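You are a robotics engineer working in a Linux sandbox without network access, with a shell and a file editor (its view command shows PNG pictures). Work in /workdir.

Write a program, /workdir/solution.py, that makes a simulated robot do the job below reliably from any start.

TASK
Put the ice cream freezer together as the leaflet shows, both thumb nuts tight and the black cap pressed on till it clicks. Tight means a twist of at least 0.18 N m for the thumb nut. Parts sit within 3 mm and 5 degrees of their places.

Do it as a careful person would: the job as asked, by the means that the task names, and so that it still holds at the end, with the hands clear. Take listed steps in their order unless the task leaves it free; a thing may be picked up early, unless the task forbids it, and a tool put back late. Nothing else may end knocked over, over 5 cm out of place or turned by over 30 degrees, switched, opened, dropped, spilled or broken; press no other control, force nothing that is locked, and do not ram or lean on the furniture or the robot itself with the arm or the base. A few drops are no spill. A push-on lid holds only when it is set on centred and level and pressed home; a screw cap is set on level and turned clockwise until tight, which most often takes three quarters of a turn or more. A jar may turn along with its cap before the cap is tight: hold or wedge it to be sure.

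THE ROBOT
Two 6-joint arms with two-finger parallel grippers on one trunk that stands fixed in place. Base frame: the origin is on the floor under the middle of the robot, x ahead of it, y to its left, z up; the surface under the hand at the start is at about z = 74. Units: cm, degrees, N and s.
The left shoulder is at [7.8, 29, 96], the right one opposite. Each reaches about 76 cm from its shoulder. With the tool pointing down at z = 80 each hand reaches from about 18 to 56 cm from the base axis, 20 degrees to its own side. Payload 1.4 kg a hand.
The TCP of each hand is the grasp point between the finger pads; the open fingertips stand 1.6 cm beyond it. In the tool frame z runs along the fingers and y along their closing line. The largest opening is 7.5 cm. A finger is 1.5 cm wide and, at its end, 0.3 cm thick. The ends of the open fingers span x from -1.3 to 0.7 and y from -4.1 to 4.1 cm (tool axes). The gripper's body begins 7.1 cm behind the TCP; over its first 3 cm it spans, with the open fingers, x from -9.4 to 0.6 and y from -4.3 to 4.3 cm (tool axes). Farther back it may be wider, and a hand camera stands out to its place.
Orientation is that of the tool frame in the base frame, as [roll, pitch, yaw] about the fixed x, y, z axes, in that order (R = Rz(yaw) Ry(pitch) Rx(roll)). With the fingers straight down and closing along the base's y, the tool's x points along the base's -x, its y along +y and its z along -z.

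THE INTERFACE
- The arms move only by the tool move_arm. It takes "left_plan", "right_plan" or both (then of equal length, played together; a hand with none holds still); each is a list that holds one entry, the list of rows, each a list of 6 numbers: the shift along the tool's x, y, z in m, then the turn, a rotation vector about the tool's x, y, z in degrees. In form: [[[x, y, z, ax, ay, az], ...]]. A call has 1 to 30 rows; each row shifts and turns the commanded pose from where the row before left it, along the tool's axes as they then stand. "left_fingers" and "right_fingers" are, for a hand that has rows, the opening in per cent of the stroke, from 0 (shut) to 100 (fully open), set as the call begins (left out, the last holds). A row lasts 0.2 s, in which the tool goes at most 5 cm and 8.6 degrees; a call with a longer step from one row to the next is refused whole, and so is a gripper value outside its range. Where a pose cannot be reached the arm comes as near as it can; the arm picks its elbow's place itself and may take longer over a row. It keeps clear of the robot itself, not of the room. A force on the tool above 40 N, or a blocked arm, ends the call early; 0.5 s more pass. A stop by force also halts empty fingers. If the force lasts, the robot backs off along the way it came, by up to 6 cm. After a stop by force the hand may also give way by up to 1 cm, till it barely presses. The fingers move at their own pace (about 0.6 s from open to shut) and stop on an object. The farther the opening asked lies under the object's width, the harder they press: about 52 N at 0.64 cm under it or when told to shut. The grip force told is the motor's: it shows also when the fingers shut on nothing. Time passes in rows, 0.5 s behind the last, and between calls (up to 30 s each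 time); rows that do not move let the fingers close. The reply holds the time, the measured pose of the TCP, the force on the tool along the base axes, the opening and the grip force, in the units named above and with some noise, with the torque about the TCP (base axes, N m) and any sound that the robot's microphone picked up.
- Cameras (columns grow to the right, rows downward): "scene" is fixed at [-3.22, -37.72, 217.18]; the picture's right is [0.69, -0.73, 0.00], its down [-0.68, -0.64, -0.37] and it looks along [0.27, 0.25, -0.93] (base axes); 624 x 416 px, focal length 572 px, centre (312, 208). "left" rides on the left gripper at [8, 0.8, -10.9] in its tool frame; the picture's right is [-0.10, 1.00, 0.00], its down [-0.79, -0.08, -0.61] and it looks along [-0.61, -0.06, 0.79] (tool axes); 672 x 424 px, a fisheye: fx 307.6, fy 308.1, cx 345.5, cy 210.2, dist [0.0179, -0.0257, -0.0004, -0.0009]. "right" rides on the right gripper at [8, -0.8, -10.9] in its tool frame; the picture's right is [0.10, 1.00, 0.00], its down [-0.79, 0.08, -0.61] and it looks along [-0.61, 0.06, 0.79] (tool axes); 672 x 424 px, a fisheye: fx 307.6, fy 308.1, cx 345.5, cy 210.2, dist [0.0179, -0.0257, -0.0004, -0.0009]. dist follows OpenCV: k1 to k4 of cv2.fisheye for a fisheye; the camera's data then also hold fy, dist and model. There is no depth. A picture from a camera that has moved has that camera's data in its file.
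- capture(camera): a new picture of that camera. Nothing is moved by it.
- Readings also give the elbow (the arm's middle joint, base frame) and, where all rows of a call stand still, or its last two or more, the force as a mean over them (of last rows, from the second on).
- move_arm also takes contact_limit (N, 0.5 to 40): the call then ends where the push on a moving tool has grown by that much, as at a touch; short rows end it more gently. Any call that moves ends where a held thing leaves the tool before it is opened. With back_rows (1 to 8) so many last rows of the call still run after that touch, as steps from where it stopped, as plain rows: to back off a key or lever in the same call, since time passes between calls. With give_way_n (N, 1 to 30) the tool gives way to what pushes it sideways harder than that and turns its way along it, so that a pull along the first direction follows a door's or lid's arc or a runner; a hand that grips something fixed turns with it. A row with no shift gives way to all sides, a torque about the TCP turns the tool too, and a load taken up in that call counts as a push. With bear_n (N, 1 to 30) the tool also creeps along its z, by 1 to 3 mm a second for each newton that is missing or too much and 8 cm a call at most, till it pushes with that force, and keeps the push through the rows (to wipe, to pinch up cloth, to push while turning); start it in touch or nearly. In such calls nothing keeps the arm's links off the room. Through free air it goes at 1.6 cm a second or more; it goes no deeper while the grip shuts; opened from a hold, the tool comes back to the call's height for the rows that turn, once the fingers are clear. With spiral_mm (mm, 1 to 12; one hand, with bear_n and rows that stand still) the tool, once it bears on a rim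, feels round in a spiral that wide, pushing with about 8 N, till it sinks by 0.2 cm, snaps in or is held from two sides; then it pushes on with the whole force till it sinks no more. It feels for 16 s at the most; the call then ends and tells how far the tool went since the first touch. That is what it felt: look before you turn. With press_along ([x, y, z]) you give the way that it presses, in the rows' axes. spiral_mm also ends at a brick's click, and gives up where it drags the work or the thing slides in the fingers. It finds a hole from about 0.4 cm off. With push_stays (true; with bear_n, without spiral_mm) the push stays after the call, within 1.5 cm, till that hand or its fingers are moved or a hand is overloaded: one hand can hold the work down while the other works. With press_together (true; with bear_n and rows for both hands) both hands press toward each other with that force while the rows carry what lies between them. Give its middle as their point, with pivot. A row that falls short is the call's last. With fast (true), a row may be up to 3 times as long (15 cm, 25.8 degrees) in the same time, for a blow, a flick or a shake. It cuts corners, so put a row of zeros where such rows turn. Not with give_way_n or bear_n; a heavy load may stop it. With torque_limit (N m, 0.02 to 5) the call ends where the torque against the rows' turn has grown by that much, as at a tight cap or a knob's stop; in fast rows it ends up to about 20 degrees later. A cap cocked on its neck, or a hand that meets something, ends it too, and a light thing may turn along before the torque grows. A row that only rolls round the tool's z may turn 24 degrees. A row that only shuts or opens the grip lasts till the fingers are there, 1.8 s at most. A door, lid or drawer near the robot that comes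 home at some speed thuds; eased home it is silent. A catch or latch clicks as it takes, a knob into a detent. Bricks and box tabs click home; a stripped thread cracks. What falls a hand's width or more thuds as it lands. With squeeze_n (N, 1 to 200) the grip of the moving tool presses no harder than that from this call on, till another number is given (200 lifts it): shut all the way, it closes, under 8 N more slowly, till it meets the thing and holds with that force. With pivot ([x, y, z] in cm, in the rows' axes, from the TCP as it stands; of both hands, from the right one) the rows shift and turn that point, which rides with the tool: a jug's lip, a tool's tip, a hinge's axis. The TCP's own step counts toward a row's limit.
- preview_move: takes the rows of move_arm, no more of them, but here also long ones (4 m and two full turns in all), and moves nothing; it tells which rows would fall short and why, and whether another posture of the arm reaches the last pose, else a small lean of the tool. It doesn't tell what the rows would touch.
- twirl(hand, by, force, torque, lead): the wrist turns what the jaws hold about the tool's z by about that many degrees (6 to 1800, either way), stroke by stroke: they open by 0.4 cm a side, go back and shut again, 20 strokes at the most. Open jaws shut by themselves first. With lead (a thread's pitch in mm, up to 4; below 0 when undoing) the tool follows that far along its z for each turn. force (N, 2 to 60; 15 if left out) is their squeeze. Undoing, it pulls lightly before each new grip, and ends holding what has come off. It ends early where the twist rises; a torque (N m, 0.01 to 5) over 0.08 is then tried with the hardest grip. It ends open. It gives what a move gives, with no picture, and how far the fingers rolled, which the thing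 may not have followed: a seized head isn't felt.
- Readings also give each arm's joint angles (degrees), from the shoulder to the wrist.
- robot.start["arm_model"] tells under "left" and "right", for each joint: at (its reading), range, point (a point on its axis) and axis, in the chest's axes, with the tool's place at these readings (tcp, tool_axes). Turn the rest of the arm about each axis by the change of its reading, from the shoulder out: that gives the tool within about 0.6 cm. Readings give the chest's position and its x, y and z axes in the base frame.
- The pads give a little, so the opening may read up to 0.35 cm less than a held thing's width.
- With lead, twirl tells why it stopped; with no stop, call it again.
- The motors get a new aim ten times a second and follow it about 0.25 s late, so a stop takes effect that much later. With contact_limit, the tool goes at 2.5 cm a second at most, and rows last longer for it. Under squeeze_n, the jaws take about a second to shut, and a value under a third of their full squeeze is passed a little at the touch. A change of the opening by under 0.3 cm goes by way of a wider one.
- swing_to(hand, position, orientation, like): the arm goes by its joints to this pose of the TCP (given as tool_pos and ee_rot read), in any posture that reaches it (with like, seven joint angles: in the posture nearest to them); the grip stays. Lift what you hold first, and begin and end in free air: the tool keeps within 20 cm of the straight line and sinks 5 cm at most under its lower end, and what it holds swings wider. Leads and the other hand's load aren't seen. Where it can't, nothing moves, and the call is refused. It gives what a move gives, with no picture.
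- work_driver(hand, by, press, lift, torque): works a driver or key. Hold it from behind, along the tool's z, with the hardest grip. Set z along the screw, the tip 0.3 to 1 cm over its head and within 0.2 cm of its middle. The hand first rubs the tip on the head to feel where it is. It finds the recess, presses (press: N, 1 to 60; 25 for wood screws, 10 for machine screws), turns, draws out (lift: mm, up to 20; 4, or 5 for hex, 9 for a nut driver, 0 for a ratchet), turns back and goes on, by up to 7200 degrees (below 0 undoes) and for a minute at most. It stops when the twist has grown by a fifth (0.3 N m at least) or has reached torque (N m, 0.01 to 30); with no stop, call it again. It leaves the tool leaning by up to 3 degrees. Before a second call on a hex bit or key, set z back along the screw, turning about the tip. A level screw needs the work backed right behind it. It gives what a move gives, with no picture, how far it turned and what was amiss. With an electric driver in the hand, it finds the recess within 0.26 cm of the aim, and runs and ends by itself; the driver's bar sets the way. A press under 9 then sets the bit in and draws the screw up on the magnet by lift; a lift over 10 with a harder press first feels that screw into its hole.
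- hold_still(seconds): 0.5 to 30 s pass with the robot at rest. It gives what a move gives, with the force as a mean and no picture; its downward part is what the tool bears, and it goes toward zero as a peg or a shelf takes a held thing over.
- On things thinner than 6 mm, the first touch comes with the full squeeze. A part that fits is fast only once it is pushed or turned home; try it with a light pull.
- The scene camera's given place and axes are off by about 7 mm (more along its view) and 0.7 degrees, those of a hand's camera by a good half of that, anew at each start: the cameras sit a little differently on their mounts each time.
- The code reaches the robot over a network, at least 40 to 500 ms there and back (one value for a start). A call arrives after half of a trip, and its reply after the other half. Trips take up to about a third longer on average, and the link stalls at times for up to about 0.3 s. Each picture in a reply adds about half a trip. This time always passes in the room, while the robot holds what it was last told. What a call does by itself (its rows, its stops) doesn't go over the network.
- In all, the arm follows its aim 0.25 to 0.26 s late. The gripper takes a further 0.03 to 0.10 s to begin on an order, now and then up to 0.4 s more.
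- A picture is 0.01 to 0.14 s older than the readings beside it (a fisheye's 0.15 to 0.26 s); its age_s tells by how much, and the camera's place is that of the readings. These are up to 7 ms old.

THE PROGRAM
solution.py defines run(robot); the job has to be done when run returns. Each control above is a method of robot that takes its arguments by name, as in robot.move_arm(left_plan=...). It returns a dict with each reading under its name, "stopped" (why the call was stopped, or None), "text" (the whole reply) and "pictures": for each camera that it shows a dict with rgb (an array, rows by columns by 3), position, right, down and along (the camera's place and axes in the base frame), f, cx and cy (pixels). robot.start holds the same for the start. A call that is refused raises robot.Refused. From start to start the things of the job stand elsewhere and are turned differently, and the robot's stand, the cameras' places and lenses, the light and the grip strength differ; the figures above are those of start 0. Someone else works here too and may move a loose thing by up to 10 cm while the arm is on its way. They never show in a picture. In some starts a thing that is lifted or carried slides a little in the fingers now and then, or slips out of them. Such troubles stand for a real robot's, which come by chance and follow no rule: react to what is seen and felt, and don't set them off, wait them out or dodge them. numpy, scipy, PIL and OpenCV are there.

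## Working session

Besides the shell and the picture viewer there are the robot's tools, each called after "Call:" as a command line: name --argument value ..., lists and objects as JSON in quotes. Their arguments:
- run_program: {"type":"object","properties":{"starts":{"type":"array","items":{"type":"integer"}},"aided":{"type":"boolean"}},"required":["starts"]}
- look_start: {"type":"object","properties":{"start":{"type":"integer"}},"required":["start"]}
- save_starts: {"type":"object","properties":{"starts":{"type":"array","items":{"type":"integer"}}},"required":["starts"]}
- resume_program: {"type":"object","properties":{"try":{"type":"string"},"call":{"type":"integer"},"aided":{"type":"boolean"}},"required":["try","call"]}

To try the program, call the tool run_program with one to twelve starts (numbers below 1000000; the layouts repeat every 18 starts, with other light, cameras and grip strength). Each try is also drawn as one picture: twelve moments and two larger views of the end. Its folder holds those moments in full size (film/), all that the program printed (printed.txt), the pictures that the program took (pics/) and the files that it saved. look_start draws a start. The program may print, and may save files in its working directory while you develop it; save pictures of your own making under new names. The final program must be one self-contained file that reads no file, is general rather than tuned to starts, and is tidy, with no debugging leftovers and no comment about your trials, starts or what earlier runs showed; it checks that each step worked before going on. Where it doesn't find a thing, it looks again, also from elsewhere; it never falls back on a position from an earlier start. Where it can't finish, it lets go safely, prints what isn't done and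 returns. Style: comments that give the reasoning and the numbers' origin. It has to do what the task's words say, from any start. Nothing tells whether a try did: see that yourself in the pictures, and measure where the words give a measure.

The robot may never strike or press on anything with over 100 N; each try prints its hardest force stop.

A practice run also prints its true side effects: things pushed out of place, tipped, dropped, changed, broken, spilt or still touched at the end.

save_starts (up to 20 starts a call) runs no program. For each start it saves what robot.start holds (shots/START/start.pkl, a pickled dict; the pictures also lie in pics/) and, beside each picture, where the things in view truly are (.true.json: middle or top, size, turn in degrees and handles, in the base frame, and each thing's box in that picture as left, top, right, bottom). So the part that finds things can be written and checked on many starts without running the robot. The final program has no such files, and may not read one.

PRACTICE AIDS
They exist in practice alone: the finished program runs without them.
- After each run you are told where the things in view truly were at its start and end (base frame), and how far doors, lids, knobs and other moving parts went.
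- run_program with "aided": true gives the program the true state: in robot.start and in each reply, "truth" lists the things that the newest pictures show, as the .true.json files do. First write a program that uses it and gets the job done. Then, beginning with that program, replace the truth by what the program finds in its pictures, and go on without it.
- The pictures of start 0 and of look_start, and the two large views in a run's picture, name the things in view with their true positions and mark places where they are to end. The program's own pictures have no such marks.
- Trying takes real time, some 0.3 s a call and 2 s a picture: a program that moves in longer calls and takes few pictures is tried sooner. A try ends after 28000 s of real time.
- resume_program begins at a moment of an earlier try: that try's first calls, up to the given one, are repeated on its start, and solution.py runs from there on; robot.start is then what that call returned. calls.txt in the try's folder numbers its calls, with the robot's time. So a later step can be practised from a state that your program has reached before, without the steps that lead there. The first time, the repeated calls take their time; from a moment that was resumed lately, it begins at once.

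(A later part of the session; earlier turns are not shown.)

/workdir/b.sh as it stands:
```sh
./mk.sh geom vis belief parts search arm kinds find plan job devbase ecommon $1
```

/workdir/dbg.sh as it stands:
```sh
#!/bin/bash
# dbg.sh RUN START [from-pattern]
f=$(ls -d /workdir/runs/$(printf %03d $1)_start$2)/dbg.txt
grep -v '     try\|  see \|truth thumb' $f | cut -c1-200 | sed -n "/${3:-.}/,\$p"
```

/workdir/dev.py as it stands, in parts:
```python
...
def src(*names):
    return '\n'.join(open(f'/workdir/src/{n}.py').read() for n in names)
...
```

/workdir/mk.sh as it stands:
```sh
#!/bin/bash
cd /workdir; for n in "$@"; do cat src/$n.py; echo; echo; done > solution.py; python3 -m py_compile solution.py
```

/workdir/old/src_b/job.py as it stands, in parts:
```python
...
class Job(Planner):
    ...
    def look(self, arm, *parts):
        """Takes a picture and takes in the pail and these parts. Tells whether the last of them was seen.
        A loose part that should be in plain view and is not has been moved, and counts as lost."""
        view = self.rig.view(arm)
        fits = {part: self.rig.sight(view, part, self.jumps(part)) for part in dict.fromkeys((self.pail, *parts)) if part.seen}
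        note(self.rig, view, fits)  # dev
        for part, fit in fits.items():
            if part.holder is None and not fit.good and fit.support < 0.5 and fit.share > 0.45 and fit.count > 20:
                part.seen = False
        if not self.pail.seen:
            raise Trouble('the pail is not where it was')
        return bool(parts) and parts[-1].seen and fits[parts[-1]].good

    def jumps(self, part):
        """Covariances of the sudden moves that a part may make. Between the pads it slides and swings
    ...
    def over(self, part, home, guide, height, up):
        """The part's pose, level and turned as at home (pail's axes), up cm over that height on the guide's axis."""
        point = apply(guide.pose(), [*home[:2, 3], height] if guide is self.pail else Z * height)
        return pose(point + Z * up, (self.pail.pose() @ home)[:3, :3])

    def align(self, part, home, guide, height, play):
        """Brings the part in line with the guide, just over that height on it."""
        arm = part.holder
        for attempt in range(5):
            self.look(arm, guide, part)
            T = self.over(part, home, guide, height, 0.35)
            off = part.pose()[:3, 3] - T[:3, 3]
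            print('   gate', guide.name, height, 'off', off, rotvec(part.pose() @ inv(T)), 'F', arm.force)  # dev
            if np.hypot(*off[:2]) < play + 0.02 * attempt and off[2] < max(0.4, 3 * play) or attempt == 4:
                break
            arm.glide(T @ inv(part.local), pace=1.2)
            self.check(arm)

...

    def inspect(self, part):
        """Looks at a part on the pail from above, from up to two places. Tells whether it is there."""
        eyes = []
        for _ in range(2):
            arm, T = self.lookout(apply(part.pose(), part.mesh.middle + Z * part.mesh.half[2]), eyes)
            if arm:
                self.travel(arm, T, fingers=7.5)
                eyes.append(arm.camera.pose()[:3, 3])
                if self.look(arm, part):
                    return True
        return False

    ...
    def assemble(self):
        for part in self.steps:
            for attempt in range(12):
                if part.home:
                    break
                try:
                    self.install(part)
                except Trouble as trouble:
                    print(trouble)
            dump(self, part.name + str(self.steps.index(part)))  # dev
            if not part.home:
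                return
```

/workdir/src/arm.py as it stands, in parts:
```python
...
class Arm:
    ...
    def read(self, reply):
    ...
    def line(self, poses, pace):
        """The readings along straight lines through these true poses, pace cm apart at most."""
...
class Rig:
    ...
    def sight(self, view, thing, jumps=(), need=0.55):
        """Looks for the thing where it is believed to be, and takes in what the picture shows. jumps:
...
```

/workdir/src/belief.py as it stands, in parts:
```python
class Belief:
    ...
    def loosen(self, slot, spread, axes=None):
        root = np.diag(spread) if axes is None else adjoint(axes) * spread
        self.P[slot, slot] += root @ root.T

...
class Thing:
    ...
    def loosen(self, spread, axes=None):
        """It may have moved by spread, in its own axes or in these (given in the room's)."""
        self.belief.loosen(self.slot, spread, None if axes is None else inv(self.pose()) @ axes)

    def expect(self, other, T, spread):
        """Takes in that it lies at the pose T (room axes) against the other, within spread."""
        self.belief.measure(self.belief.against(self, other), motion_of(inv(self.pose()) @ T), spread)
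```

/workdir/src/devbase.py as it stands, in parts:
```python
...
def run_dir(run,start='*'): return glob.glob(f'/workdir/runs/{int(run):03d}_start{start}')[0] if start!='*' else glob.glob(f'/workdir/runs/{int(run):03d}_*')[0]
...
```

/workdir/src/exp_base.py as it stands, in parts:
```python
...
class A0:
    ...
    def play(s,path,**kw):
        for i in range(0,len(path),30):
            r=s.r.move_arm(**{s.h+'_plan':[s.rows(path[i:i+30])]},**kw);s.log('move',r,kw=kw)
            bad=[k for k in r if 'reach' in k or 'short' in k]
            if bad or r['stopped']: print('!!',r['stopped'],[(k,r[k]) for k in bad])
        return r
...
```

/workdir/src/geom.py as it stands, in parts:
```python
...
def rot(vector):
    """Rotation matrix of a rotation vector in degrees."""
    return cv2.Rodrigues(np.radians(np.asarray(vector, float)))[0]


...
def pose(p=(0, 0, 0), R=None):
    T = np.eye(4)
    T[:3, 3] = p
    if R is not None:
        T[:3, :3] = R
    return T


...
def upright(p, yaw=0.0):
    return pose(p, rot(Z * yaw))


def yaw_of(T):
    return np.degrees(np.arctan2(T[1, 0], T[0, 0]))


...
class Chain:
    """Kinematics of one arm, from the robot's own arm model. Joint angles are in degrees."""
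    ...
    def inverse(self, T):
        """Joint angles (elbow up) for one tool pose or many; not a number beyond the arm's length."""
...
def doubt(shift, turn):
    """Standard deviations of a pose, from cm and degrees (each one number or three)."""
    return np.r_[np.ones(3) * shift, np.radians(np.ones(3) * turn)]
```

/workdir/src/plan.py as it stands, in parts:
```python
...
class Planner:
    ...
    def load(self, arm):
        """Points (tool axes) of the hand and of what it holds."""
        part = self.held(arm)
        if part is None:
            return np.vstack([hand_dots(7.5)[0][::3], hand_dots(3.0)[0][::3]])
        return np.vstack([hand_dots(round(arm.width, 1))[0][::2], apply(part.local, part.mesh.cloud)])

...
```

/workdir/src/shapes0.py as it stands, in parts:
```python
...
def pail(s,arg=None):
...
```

View /workdir/runs/023_start0/film.png

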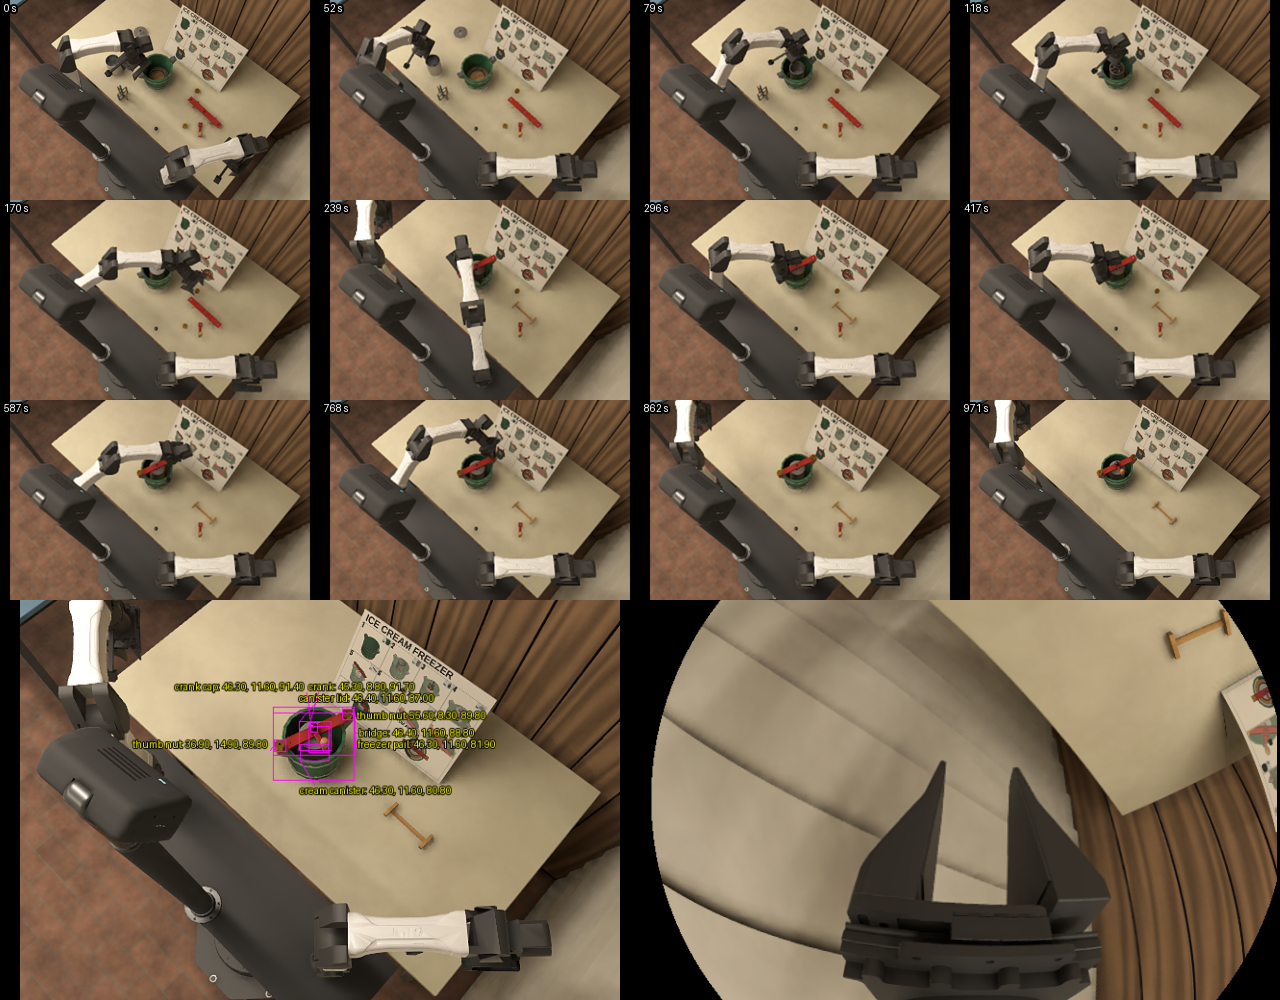

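```bash
cd /workdir && ./dbg.sh 23 2 | grep -v 'stroke \|turned to\|in hand\|lifted' | cut -c1-150; ./dbg.sh 23 0 | head -64 | grep -v 'stroke \|turned to\|in hand\|lifted' | cut -c1-150
```

```text
  survey 0 missing []
=== state begun at call 3
PICK canister left cost 0.1 lean 8 [47.42 39.49 84.88]
at grip left # 10 true [47.06 39.43 84.8 ] err [-0.03  0.03 -0.08] [-0.01  0.11 -0.05] F [0.6 0.2 2. ] [-0.07  0.01 -0.03] w 2.51 0.1
      truth cream canister [47.5, 35.4, 81.1] -105.0 2 [75.4, 86.9]
FIT canister cost 0.1 lean 8
   gate pail 13.0 off [0.05 0.07 0.15] [0.26 0.46 0.16] F [-0.8 -0.9 -1.2]
   gate pail 2.4 off [ 0.01  0.08 10.75] [0.28 0.44 0.33] F [-0.8 -0.9 -1.2]
   gate pail 2.4 off [-0.01  0.08 -0.19] [0.2  0.25 0.11] F [ 0.4 -0.9 -0.4]
=== state canister_over at call 18
   sunk 0 [ 0.1  -0.01  0.11] F [ 3.1 -0.1  2.6]
      truth cream canister [45.0, 15.8, 80.8] -140.0 0 [75.2, 86.4]
   released canister [0.12 0.03 0.15] True False
      truth cream canister [45.0, 15.8, 80.8] -140.0 0 [75.2, 86.4]
=== state canister0 at call 25
PICK dasher left cost 0.4 lean 12 [34.58 35.   86.91]
at grip left # 32 true [34.75 34.97 86.86] err [ 0.05 -0.01 -0.04] [-0.02  0.05  0.08] F [ 0.6 -0.8  0.7] [-0.02  0.09  0.04] w 3.0 0.0
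      truth dasher [33.9, 34.9, 84.1] -85.0 0 [76.2, 92.0]
FIT dasher cost 0.1 lean 12
   gate canister 11.2 off [-0.27 -0.16  0.54] [ 0.02  0.31 -0.22] F [-1.9  0.5 -0.4]
   gate canister 11.2 off [-0.24 -0.07 -0.46] [ 0.18  0.61 -0.27] F [ 7.2 -2.2  1.6]
   gate canister 11.2 off [-0.22  0.1  -0.2 ] [ 0.31  0.4  -0.07] F [-0.5 -1.2 -4.4]
   gate canister 11.2 off [-0.07  0.07 -0.  ] [ 0.15  0.05 -0.  ] F [-0.9 -0.5 -4. ]
=== state dasher_over at call 43
   sunk 0 [0.32 0.01 0.57] F [-0.5  0.3  1.9]
      truth dasher [45.3, 15.7, 83.5] -151.0 0 [75.6, 91.5]
   released dasher [0.29 0.04 0.21] True False
      truth dasher [45.3, 15.7, 83.5] -151.0 0 [75.6, 91.4]
=== state dasher1 at call 57
PICK lid left cost 0.1 lean 8 [45.6  52.53 76.78]
at grip left # 64 true [45.69 52.47 76.88] err [ 0.07 -0.05  0.1 ] [-0.14 -0.14  0.11] F [-1.7 -1.   2.5] [-0.09  0.05 -0.09] w 5.21 0.1
      truth canister lid [44.6, 51.8, 77.1] -102.0 1 [75.8, 78.4]
FIT lid cost 0.0 lean 8
   gate dasher 15.8 off [-0.38 -0.32  0.35] [-0.13  0.37  0.58] F [ 7.7 -2.8  0.7]
   gate dasher 15.8 off [-0.01 -0.06  0.2 ] [-0.11 -0.23 -0.36] F [-1.3 -0.7 -0.2]
   gate canister 11.2 off [ 0.27 -0.14  5.14] [-0.12 -0.19 -0.18] F [-1.3 -0.7 -0.2]
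   gate canister 11.2 off [ 0.22 -0.    0.02] [ 0.01 -0.39  0.08] F [ 0.8 -0.7  2.5]
   gate canister 11.2 off [-0.02  0.06  0.01] [0.2  0.13 0.05] F [1.  0.  0.8]
=== state lid_over at call 76
   sunk 0 [0.14 0.07 0.3 ] F [ 3.3 -0.9  3.5]
      truth canister lid [45.1, 15.8, 87.0] -152.0 0 [85.8, 88.2]
   released lid [0.17 0.09 0.3 ] True False
      truth canister lid [45.2, 15.8, 87.0] -152.0 0 [85.8, 88.1]
=== state lid2 at call 82
PICK bridge right cost 3.7 lean 40 [ 52.16 -18.04  76.55]
at grip right # 91 true [ 52.18 -18.1   76.59] err [0.07 0.02 0.04] [ 0.36 -0.13 -0.17] F [-0.2 -0.9  2.3] [0.07 0.   0.05] w 5.02 0.1
      truth bridge [50.1, -18.2, 77.3] -92.0 2 [76.6, 77.9]
FIT bridge cost 1.2 lean 40
   gate dasher 15.8 off [-0.7  -0.22  0.14] [-0.8   0.99  0.54] F [-4.7 -8.1 -2.1]
   gate dasher 15.8 off [-0.22 -0.01 -0.23] [-0.48  0.19  0.22] F [0.6 2.1 0.9]
   gate dasher 15.8 off [-0.13 -0.19 -0.31] [-0.55  0.46 -0.09] F [-1.  -0.1 -1.7]
   gate dasher 15.8 off [ 0.09  0.06 -0.01] [ 0.11 -0.12 -0.13] F [ 3.4  4.7 -0.3]
   gate pail 15.9 off [0.38 0.09 1.46] [ 0.11 -0.12 -0.11] F [ 3.4  4.7 -0.3]
   gate pail 15.9 off [ 0.23 -0.2  -0.27] [ 0.11 -0.51 -0.22] F [6.8 8.2 0.9]
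   gate pail 15.9 off [-0.03 -0.19 -0.05] [-0.11  0.05 -0.31] F [ 2.5  1.8 -0.8]
   gate pail 15.9 off [-0.06 -0.08 -0.2 ] [-0.44  0.31  0.03] F [-1.4 -5.3 -2.1]
=== state bridge_over at call 109
   sunk 0 [0.11 0.07 0.34] F [6.6 6.2 0.8]
      truth bridge [45.1, 15.8, 88.8] -151.0 1 [88.3, 89.3]
   released bridge [0.06 0.09 0.24] True False
      truth bridge [45.0, 15.7, 88.8] -151.0 0 [88.3, 89.2]
=== state bridge3 at call 116
PICK nut right cost 1.8 lean 20 [ 44.06 -13.51  76.18]
at grip right # 125 true [ 44.08 -13.43  76.25] err [0.1  0.08 0.06] [ 0.09 -0.17  0.06] F [-2.1 -2.  -1.5] [ 0.03 -0.09  0.06] w 4.65 0.1
FIT nut cost 1.6 lean 20
   gate pail 15.9 off [-0.08 -0.01  0.99] [ 0.31 -0.25  0.54] F [ 0.6 -1.5  0.6]
   gate pail 15.9 off [-0.1   0.01 -0.03] [-0.16  0.24  0.69] F [ 1.2 -0.3  1.1]
   gate pail 15.9 off [ 0.01 -0.06 -0.45] [-0.21  0.16 -0.04] F [4.9 6.3 0.3]
=== state nut_over at call 134
   sunk 0 [0.03 0.67 0.17] F [6.3 8.7 3.3]
   start 310.0 370.0 360.0212320466364
   released nut [0.04 0.66 0.41] True False
SCREW left 0 195.0 365.0
   # 222 move_arm stopped in row 20 (left hand): the torque grew by the amount asked; the commanded pose is now the measured one {'stopped in row 20 (
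     tighten 222 224.4 0.22 [ 2.5 -1.1  0.5]
     tighten 218 220.5 0.29 [ 3.6 -1.5  1.7]
     tighten 214 216.9 0.29 [ 4.7 -2.1  1.5]
     tighten 210 213.3 0.33 [ 4.4 -2.7  0.9]
     tighten 206 209.6 0.44 [ 4.3 -3.  -0.2]
=== state nut4 at call 232
PICK nut left cost 1.4 lean 12 [36.97 -0.63 76.15]
at grip left # 239 true [36.89 -0.54 76.15] err [-0.06  0.1   0.01] [0.29 0.31 0.03] F [-4.   3.3  1.3] [0.08 0.04 0.03] w 4.69 0.0
FIT nut cost 1.3 lean 12
   gate pail 15.9 off [0.01 0.21 0.22] [0.34 0.46 0.11] F [10.6 -1.   1.8]
   gate pail 15.9 off [ 0.03 -0.13 -0.2 ] [-0.25  0.03 -0.7 ] F [16.8 -2.4  3.1]
   gate pail 15.9 off [-0.05 -0.02 -0.07] [ 0.11  0.05 -0.62] F [ 6.1 -1.   0.4]
=== state nut_over at call 248
   sunk 0 [0.03 0.65 0.49] F [ 8.9 -0.9  3.2]
   start 320.0 420.0 329.70410563632
   released nut [0.02 0.62 0.53] True False
SCREW left 24 230.0 380.0
   # 352 move_arm stopped in row 3 (left hand): the torque grew by the amount asked; the commanded pose is now the measured one {'stopped in row 3 (le
     tighten 366 366.6 0.15 [ 4.9 -2.3 -0.1]
     tighten 362 363.0 0.26 [ 1.2 -2.1  0.3]
     tighten 358 359.1 0.28 [ 6.5 -3.7  2.4]
     tighten 354 355.5 0.35 [ 6.2 -2.8  1.8]
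     tighten 350 352.2 0.45 [ 5.5 -3.9  1.9]
=== state nut5 at call 362
PICK crank right cost 5.6 lean 40 [58.36 -8.42 75.85]
at grip right # 372 true [58.62 -8.34 75.96] err [0.25 0.08 0.11] [ 0.16 -0.34 -0.08] F [ 4.4  1.8 -2. ] [-0.07 -0.01  0.  ] w 4.26 0.0
      truth crank [58.3, -6.3, 78.0] 59.0 2 [75.4, 80.6]
FIT crank cost 4.3 lean 41
   gate dasher 15.8 off [-0.92 -0.11  0.19] [-0.23  0.39  1.3 ] F [-5.2 -7.9 -3. ]
   gate dasher 15.8 off [-0.3  -0.11 -0.19] [-0.51  0.19 -0.03] F [-5.4 -7.8 -2.8]
   gate dasher 15.8 off [ 0.01  0.2  -0.23] [ 0.34  0.15 -0.06] F [-3.6 -5.4 -1.7]
   gate dasher 15.8 off [-0.04 -0.11 -0.22] [-0.4   0.29 -0.12] F [ 2.1  4.4 -1.5]
   gate dasher 14.83 off [-0.03 -0.11  0.75] [-0.39  0.29 -0.09] F [ 2.1  4.4 -1.5]
   gate dasher 14.83 off [-0.03 -0.1   0.7 ] [ 0.26 -0.22 -0.06] F [6.1 7.3 2.8]
   gate dasher 14.83 off [-0.18 -0.26 -0.16] [-0.2   0.01  0.17] F [1.7 3.9 3.9]
   gate dasher 14.83 off [-0.18 -0.27 -0.1 ] [-0.38  0.4  -0.1 ] F [-5.1 -6.  -1.4]
   gate dasher 14.83 off [-0.17 -0.24 -0.12] [-0.59  0.49 -0.16] F [-0.3  0.5  1.6]
=== state crank_over at call 392
   sunk 0 [0.25 1.29 0.19] F [2.5 6.  5.4]
      truth crank [47.9, 17.1, 93.0] 28.0 0 [90.5, 95.5]
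   sunk 1 [0.23 1.28 0.4 ] F [3.2 7.7 6.2]
      truth crank [47.8, 17.2, 93.0] 28.0 0 [90.5, 95.5]
   sunk 2 [0.21 1.29 0.33] F [2.8 6.4 4.9]
      truth crank [47.8, 17.3, 93.0] 29.0 0 [90.5, 95.5]
   sunk 3 [0.24 1.29 0.46] F [3.4 6.3 6.3]
      truth crank [47.8, 17.3, 93.0] 29.0 0 [90.5, 95.5]
   released crank [0.17 0.02 1.55] True False
      truth crank [47.8, 17.1, 91.7] 28.0 1 [89.1, 94.3]
=== state crank6 at call 408
PICK cap left cost 1.5 lean 36 [ 44.64 -19.44  75.98]
at grip left # 419 true [ 44.53 -19.45  75.76] err [-0.08  0.01 -0.21] [-0.11 -0.09  0.03] F [ 5.  -6.3 -2.4] [-0.04 -0.03 -0.02] w 3.93 0.1
      truth crank cap [43.5, -20.2, 76.9] -125.0 1 [76.0, 77.8]
FIT cap cost 0.8 lean 34
   gate dasher 15.8 off [-0.61 -0.41  1.08] [-0.49  0.76  0.19] F [ 0.8 -0.6  2.7]
   gate dasher 15.8 off [ 0.22  0.15 -0.2 ] [0.35 0.79 0.52] F [ 0.1 -0.8  2.3]
   gate dasher 15.8 off [ 0.2   0.2  -0.17] [0.22 0.59 1.01] F [ 5.1 -1.7  0.3]
   gate dasher 15.8 off [0.07 0.04 0.27] [ 0.05 -0.55  0.38] F [ 4.5 -1.9  1.2]
=== state cap_over at call 430
   sunk 0 [0.19 0.2  0.28] F [-1.  -0.1  3.6]
      truth crank cap [45.2, 15.6, 91.5] -84.0 0 [90.6, 92.4]
   # 434 move_arm None {'heard': 'snap'}
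   press 8 [ 0.06 -0.11  0.55] F [ 0.6 -0.3 10.8] snap
      truth crank cap [45.2, 15.7, 91.4] -85.0 1 [90.5, 92.3]
   released cap [0.15 0.06 0.32] True True
      truth crank cap [45.2, 15.7, 91.4] -85.0 0 [90.5, 92.3]
=== state cap7 at call 438
DONE [('canister', True), ('dasher', True), ('lid', True), ('bridge', True), ('nut', np.True_), ('nut', np.True_), ('crank', True), ('cap', True)]
  survey 0 missing ['nut']
  survey 1 missing []
=== state begun at call 6
PICK canister left cost 0.3 lean 16 [31.27 36.   84.91]
at grip left # 16 true [31.48 35.92 85.1 ] err [ 0.11 -0.08  0.19] [ 0.08 -0.41  0.06] F [ 0.5 -0.7 -2.4] [ 0.03 -0.04 -0.02] w 2.49 0.0
      truth cream canister [32.8, 32.7, 81.9] 137.0 1 [76.2, 87.6]
FIT canister cost 0.2 lean 17
   gate pail 13.0 off [-0.17  0.02 -0.01] [ 0.67  0.03 -0.84] F [-8.1  1.3 -3.8]
   gate pail 2.4 off [-0.16  0.03 10.59] [ 0.7   0.02 -0.94] F [-8.1  1.3 -3.8]
   gate pail 2.4 off [-0.4   0.32 -0.19] [ 0.55  0.65 -0.33] F [ 0.4 -0.4  0.4]
   gate pail 2.4 off [-0.26  0.24 -0.15] [0.26 0.51 0.05] F [-3.1 -0.3 -3.2]
   gate pail 2.4 off [-0.02  0.1  -0.12] [0.04 0.11 0.37] F [ 1.6 -1.4 -2.8]
=== state canister_over at call 28
   sunk 0 [0.04 0.01 0.08] F [ 4.1 -0.2  4.3]
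      truth cream canister [46.3, 11.7, 80.8] 101.0 0 [75.2, 86.4]
   released canister [0.05 0.   0.09] True False
      truth cream canister [46.3, 11.7, 80.8] 101.0 0 [75.2, 86.4]
=== state canister0 at call 35
PICK dasher left cost 1.2 lean 24 [24.43 17.44 86.93]
at grip left # 42 true [24.32 17.36 86.9 ] err [-0.06 -0.06 -0.04] [ 0.08  0.27 -0.2 ] F [1.6 0.9 1.5] [-0.04  0.09 -0.06] w 3.0 0.2
      truth dasher [24.5, 17.5, 84.2] -90.0 0 [76.3, 92.1]
FIT dasher cost 0.4 lean 24
   gate canister 11.2 off [-0.46  0.06  0.53] [ 0.14  0.7  -0.17] F [ 0.9 -1.3  1.2]
   gate canister 11.2 off [-0.2   0.15 -0.2 ] [0.19 0.37 0.04] F [ 5.2 -2.5  0.7]
   gate canister 11.2 off [-0.01  0.06  0.  ] [ 0.07  0.08 -0.  ] F [-1.2 -0.4 -4.6]
=== state dasher_over at call 51
   sunk 0 [0.14 0.   0.17] F [0.7 0.8 3.7]
      truth dasher [46.3, 11.7, 83.5] -19.0 0 [75.6, 91.4]
   released dasher [ 0.13 -0.03  0.12] True False
      truth dasher [46.4, 11.6, 83.5] -19.0 0 [75.6, 91.4]
=== state dasher1 at call 64
PICK lid left cost 1.2 lean 32 [60.79 39.66 76.83]
at grip left # 73 true [60.99 39.78 76.91] err [0.22 0.09 0.09] [ 0.17 -0.44 -0.02] F [2.  0.9 0.1] [ 0.    0.04 -0.03] w 5.22 0.2
      truth canister lid [61.3, 40.3, 77.1] -155.0 1 [75.9, 78.4]
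FIT lid cost 0.6 lean 32
   gate dasher 15.8 off [0.11 0.14 0.75] [-0.06 -0.13 -0.17] F [ 0.7 -0.6  1.9]
   gate dasher 15.8 off [-0.04  0.19 -0.13] [ 0.03  0.2  -0.19] F [ 1.6 -0.6  2.5]
   gate dasher 15.8 off [-0.04  0.19 -0.39] [0.3  0.44 0.03] F [-4.6  2.5 -2.3]
   gate dasher 15.8 off [ 0.14 -0.01  0.26] [-0.24 -0.16  0.32] F [ 4.5 -0.6 -1.8]
   gate canister 11.2 off [ 0.25 -0.03  5.22] [-0.23 -0.15  0.38] F [ 4.5 -0.6 -1.8]
   gate canister 11.2 off [ 0.02 -0.06  0.03] [ 0.11 -0.07  0.18] F [ 0.6 -0.1  2.2]
=== state lid_over at call 87
   sunk 0 [0.1  0.05 0.16] F [-0.5  0.2  3.5]
      truth canister lid [46.3, 11.6, 87.0] 174.0 0 [85.8, 88.2]
   released lid [0.13 0.02 0.15] True False
      truth canister lid [46.3, 11.6, 87.0] 174.0 0 [85.8, 88.1]
=== state lid2 at call 93
PICK bridge left cost 8.8 lean 48 [ 47.95 -16.76  76.97]
   route short by -0.9979646584372514
   route short by -0.9980689648615357
at grip left # 101 true [ 47.96 -16.77  76.95] err [-0.03 -0.02  0.  ] [-0.09 -0.01  0.16] F [-1.2  2.5  2. ] [-0.05  0.01 -0.06] w 5.01 0.1
      truth bridge [47.6, -21.2, 76.1] -92.0 2 [75.3, 76.9]
FIT bridge cost 6.5 lean 48
   gate dasher 15.8 off [-0.44 -0.06 -0.29] [ 2.35  1.2  -0.78] F [-1.4  0.1  2.2]
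   gate dasher 15.8 off [-0.31 -0.02 -0.36] [ 0.52  0.72 -0.16] F [ 3.5 -2.5 -0.4]
   gate dasher 15.8 off [-0.23  0.1  -0.27] [ 0.3   0.64 -0.09] F [ 2.2 -2.4 -1.7]
```

```bash
cd /workdir && cat > t29.py <<'E'
# commanded against reached joint angles, from logs
from dev import *
exec(src('geom','vis','belief','parts','search','arm','devbase'))
def records(run,start):
    L=pickle.load(open(run_dir(run,start)+'/log.pkl','rb'));st=L[0][2];out=[]
    for side in ('left','right'):
        ch=Chain(st['arm_model'][side],np.array(st['chest position']))
        rd=lambda r: pose(r[side+'_tool_pos'],Rotation.from_euler('xyz',r[side+'_ee_rot'],degrees=True).as_matrix())
        aim=rd(st);q0=ch.inverse(aim)
        for n,(name,kw,r) in enumerate(L):
            if name!='move_arm' or isinstance(r,str) or side+'_plan' not in kw: continue
            cmd=[ch.inverse(aim)]
            for row in kw[side+'_plan'][0]:
                aim=aim@pose(np.array(row[:3])*100,rot(np.array(row[3:])));cmd.append(ch.inverse(aim))
            q=ch.inverse(rd(r))
            if r['stopped']: aim=rd(r);cmd=None
            out.append(dict(side=side,n=n,cmd=None if cmd is None else np.array(cmd),q0=q0,q=q,F=np.array(r[side+'_contact_force']),M=np.array(r[side+'_ft_torque']),grip=r[side+'_gripper_force'],w=r[side+'_gripper_width'],ch=ch));q0=q
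    return out
if __name__=='__main__':
    import matplotlib; matplotlib.use('Agg'); import matplotlib.pyplot as plt
E
python3 -c "import matplotlib" ; cat > t30.py <<'E'
from t29 import *
E
sed -i '/^if __name__/,$d' t29.py; cat > t30.py <<'E'
from t29 import *
W=1500;im=np.full((6*170,W,3),255,np.uint8)
run,start,side=int(sys.argv[1]),int(sys.argv[2]),sys.argv[3]
R=[r for r in records(run,start) if r['side']==side and r['cmd'] is not None]
for j in range(6):
    y0=j*170+85;cv2.line(im,(0,y0),(W,y0),(200,200,200));k=50
    for d in(-1,1): cv2.line(im,(0,y0+d*k),(W,y0+d*k),(235,235,235))
    for i,r in enumerate(R):
        e=r['cmd'][-1,j]-r['q'][j];d=r['cmd'][:,j];last=d[-1]-d[max(0,len(d)-6)];mv=r['q'][j]-r['q0'][j]
        c=(0,0,255) if last>0.15 and abs(mv)>.1 else (255,0,0) if last<-0.15 and abs(mv)>.1 else (170,170,170)
        cv2.circle(im,(int(10+i*(W-20)/len(R)),int(y0-k*e)),3 if r['grip']<5 else 4,c,-1 if r['grip']<5 else 1)
cv2.imwrite('v/a.png',im)
E
python3 t30.py 23 0 left
```

```text
Traceback (most recent call last):
  File "<string>", line 1, in <module>
    import matplotlib
ModuleNotFoundError: No module named 'matplotlib'
```

View /workdir/v/a.png

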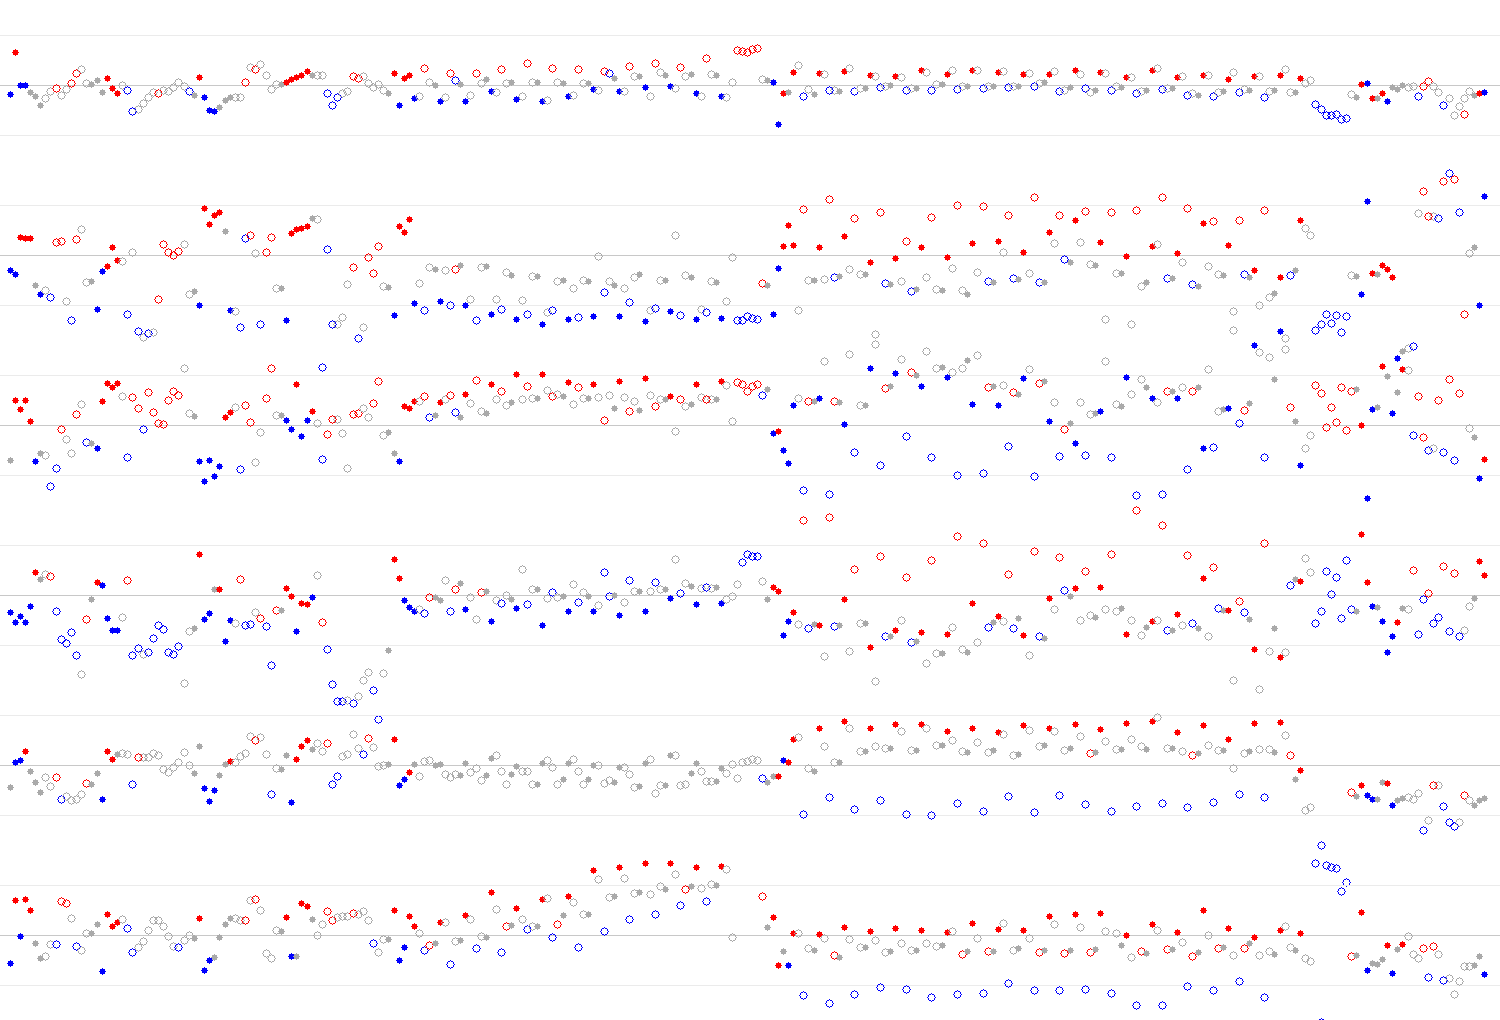

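```bash
cd /workdir && python3 - <<'E'
s=open('src/job.py').read()
s=s.replace("""        fits = {part: self.rig.sight(view, part, self.jumps(part)) for part in dict.fromkeys((self.pail, *parts)) if part.seen}
""","""        landmarks = [self.pail] + [p for p in self.steps if p.home and p.name == 'bridge']
        fits = {part: self.rig.sight(view, part, self.jumps(part)) for part in dict.fromkeys((*landmarks, *parts)) if part.seen}
""")
s=s.replace("Takes a picture and takes in the pail and these parts.","Takes a picture and takes in the pail, the bridge on it and these parts.")
s=s.replace("T = self.over(part, home, guide, height, 0.35)","T = self.over(part, home, guide, height, 0.45)")
s=s.replace("""    def inspect(self, part):
""","""    def centre(self):
        \"\"\"The lid and the bridge pull the parts under them into line, mostly out of sight: their holes
        and collars have 0.1 cm of play.\"\"\"
        for part in self.steps[:4]:
            if part.home:
                part.loosen(doubt((0.15, 0.15, 0.01), (0.5, 0.5, 1)))
                seat = self.pail.pose() @ upright(Z * part.kind.seat, yaw_of(part.local))
                part.expect(self.pail, seat, doubt(0.07, (0.25, 0.25, 90)))

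    def inspect(self, part):
""")
s=s.replace("""                if part.home:
                    break
                if part.seen and self.pail.seen:""","""                if part.home:
                    if part.name in ('lid', 'bridge'):
                        self.centre()
                    break
                if part.seen and self.pail.seen:""")
open('src/job.py','w').write(s)
E
./b.sh m1
```

```text
(no output)
```

Call:
run_program --starts '[1,4,13,14,7,5]' --aided true

```text
start 1: the program ran to its end; ended at 580 s after 259 calls; force stops 0; side effects: none; picture: runs/024_start1/film.png
truly, at the start (base frame, cm): freezer pail middle [49.4, 15.7, 81.9], turned -102.0 degrees; cream canister middle [43.2, 38.7, 79.6], turned 37.0 degrees; dasher middle [47.9, 55.4, 81.9], turned 158.0 degrees; canister lid middle [30.7, 39.0, 75.2], turned -178.0 degrees; bridge middle [56.9, -14.3, 75.7], turned -109.0 degrees; crank middle [42.9, -13.3, 76.5], turned -180.0 degrees; thumb nut middle [65.7, 12.3, 74.7], turned 66.0 degrees; thumb nut middle [35.4, -2.5, 74.7], turned 1.0 degrees; crank cap middle [35.2, -9.0, 74.9], turned -79.0 degrees; bridge rest middle [56.9, -14.3, 74.6], turned -109.0 degrees
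truly, at the end (base frame, cm): freezer pail middle [49.4, 15.7, 81.9], turned -102.0 degrees; cream canister middle [49.4, 15.8, 80.8], turned 10.0 degrees; dasher middle [49.6, 15.8, 83.5], turned 78.0 degrees; canister lid middle [49.5, 15.8, 87.0], turned 147.0 degrees; bridge middle [49.5, 15.8, 88.8], turned -102.0 degrees; crank middle [42.9, -13.3, 76.5], turned -180.0 degrees; thumb nut middle [65.7, 12.3, 74.7], turned 66.0 degrees; thumb nut middle [51.5, 25.4, 89.8], turned -47.0 degrees; crank cap middle [35.2, -9.0, 74.9], turned -79.0 degrees

start 4: the program ran to its end; ended at 1016 s after 468 calls; force stops 0; side effects: none; picture: runs/024_start4/film.png
truly, at the start (base frame, cm): freezer pail middle [45.2, 12.6, 81.9], turned -96.0 degrees; cream canister middle [62.2, 25.8, 79.6], turned 9.0 degrees; dasher middle [37.3, 48.8, 81.9], turned -97.0 degrees; canister lid middle [54.0, 43.6, 75.2], turned -137.0 degrees; bridge middle [49.1, -19.7, 75.7], turned -71.0 degrees; crank middle [62.0, -4.2, 76.5], turned 85.0 degrees; thumb nut middle [63.9, 6.7, 74.7], turned -72.0 degrees; thumb nut middle [31.7, 12.3, 74.7], turned 76.0 degrees; crank cap middle [51.3, -5.5, 74.9], turned -44.0 degrees; bridge rest middle [49.1, -19.7, 74.6], turned -71.0 degrees
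truly, at the end (base frame, cm): freezer pail middle [45.2, 12.5, 81.9], turned -96.0 degrees; cream canister middle [45.3, 12.5, 80.8], turned -33.0 degrees; canister lid middle [45.2, 12.6, 87.0], turned -165.0 degrees; bridge middle [45.2, 12.6, 88.8], turned 84.0 degrees; crank middle [42.2, 12.8, 91.6], turned 174.0 degrees; thumb nut middle [44.1, 2.7, 89.8], turned -163.0 degrees; thumb nut middle [46.3, 22.4, 89.8], turned 55.0 degrees; crank cap middle [45.2, 12.5, 91.4], turned -46.0 degrees

start 13: the program ran to its end; ended at 1116 s after 533 calls; force stops 0; side effects: none; picture: runs/024_start13/film.png
truly, at the start (base frame, cm): freezer pail middle [55.9, 6.4, 81.9], turned 74.0 degrees; cream canister middle [41.0, 42.2, 79.6], turned 99.0 degrees; dasher middle [43.9, 26.3, 81.9], turned -177.0 degrees; canister lid middle [57.6, 30.4, 75.2], turned 8.0 degrees; bridge middle [63.3, -23.0, 75.7], turned -96.0 degrees; crank middle [50.7, -18.1, 76.5], turned 44.0 degrees; thumb nut middle [39.3, 9.8, 74.7], turned -120.0 degrees; thumb nut middle [40.7, -0.9, 74.7], turned -131.0 degrees; crank cap middle [45.9, -11.9, 74.9], turned -102.0 degrees
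truly, at the end (base frame, cm): freezer pail middle [56.0, 6.4, 81.9], turned 74.0 degrees; cream canister middle [55.9, 6.4, 80.8], turned 55.0 degrees; canister lid middle [56.1, 6.4, 87.0], turned -22.0 degrees; bridge middle [56.0, 6.4, 88.8], turned -105.0 degrees; crank middle [59.0, 5.5, 91.6], turned -15.0 degrees; thumb nut middle [58.7, 15.9, 89.8], turned -149.0 degrees; thumb nut middle [53.2, -3.1, 89.8], turned -173.0 degrees; crank cap middle [56.1, 6.3, 91.4], turned -83.0 degrees

start 14: the program ran to its end; ended at 1044 s after 525 calls; force stops 0; side effects: none; picture: runs/024_start14/film.png
truly, at the start (base frame, cm): freezer pail middle [53.5, 20.3, 81.9], turned -91.0 degrees; cream canister middle [50.9, 43.2, 79.6], turned -2.0 degrees; dasher middle [39.7, 2.2, 81.9], turned 47.0 degrees; canister lid middle [54.3, 57.0, 75.2], turned -35.0 degrees; bridge middle [53.8, -17.2, 75.7], turned -108.0 degrees; crank middle [72.5, -18.1, 76.5], turned -50.0 degrees; thumb nut middle [37.6, 23.6, 74.7], turned 22.0 degrees; thumb nut middle [34.3, -16.4, 74.7], turned -17.0 degrees; crank cap middle [43.6, -20.2, 74.9], turned 80.0 degrees
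truly, at the end (base frame, cm): freezer pail middle [53.5, 20.3, 81.9], turned -92.0 degrees; cream canister middle [53.6, 20.4, 80.8], turned -35.0 degrees; canister lid middle [53.6, 20.3, 87.0], turned -74.0 degrees; bridge middle [53.6, 20.3, 88.8], turned -92.0 degrees; crank middle [56.6, 20.2, 91.6], turned -2.0 degrees; thumb nut middle [53.8, 30.2, 89.8], turned -37.0 degrees; thumb nut middle [53.2, 10.4, 89.8], turned -62.0 degrees; crank cap middle [53.6, 20.3, 91.4], turned 124.0 degrees

start 7: the program ran to its end; ended at 1091 s after 586 calls; force stops 0; side effects: none; picture: runs/024_start7/film.png
truly, at the start (base frame, cm): freezer pail middle [44.2, 2.5, 81.9], turned 3.0 degrees; cream canister middle [63.6, 7.0, 79.6], turned 114.0 degrees; dasher middle [48.7, 24.8, 81.9], turned -115.0 degrees; canister lid middle [48.8, 40.5, 75.2], turned 118.0 degrees; bridge middle [62.6, -23.2, 75.7], turned -90.0 degrees; crank middle [38.1, -21.8, 76.5], turned -51.0 degrees; thumb nut middle [54.9, -11.3, 74.7], turned -150.0 degrees; thumb nut middle [53.9, -39.8, 74.7], turned -168.0 degrees; crank cap middle [51.7, -17.2, 74.9], turned 0.0 degrees; bridge rest middle [62.6, -23.2, 74.6], turned -90.0 degrees
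truly, at the end (base frame, cm): freezer pail middle [44.2, 2.5, 81.9], turned 2.0 degrees; cream canister middle [44.3, 2.4, 80.8], turned 97.0 degrees; dasher middle [44.4, 2.4, 83.5], turned -178.0 degrees; canister lid middle [44.3, 2.4, 87.0], turned 60.0 degrees; bridge middle [44.3, 2.4, 88.8], turned 2.0 degrees; crank middle [44.5, -0.6, 91.6], turned -86.0 degrees; thumb nut middle [54.1, 2.8, 89.8], turned -154.0 degrees; thumb nut middle [34.3, 2.1, 89.8], turned -86.0 degrees; crank cap middle [44.3, 2.4, 91.4], turned 15.0 degrees

start 5: the program ran to its end; ended at 838 s after 424 calls; force stops 0; side effects: none; picture: runs/024_start5/film.png
truly, at the start (base frame, cm): freezer pail middle [36.7, 27.0, 81.9], turned -168.0 degrees; cream canister middle [31.2, 49.9, 79.6], turned -49.0 degrees; dasher middle [59.1, 29.8, 81.9], turned -83.0 degrees; canister lid middle [60.4, 50.5, 75.2], turned -71.0 degrees; bridge middle [56.1, -7.3, 75.7], turned -66.0 degrees; crank middle [35.7, -19.4, 76.5], turned -166.0 degrees; thumb nut middle [35.4, 1.6, 74.7], turned -174.0 degrees; thumb nut middle [34.6, 6.9, 74.7], turned 133.0 degrees; crank cap middle [50.8, 11.3, 74.9], turned -147.0 degrees; bridge rest middle [56.1, -7.3, 74.6], turned -66.0 degrees
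truly, at the end (base frame, cm): freezer pail middle [36.7, 27.0, 81.9], turned -168.0 degrees; cream canister middle [36.7, 27.0, 80.8], turned -95.0 degrees; canister lid middle [36.8, 27.0, 87.0], turned -106.0 degrees; bridge middle [36.8, 26.9, 88.8], turned 12.0 degrees; crank middle [39.7, 27.5, 91.7], turned 11.0 degrees; thumb nut middle [27.0, 25.0, 89.8], turned 102.0 degrees; thumb nut middle [46.4, 29.0, 89.8], turned 74.0 degrees; crank cap middle [36.9, 27.0, 91.4], turned -133.0 degrees
```

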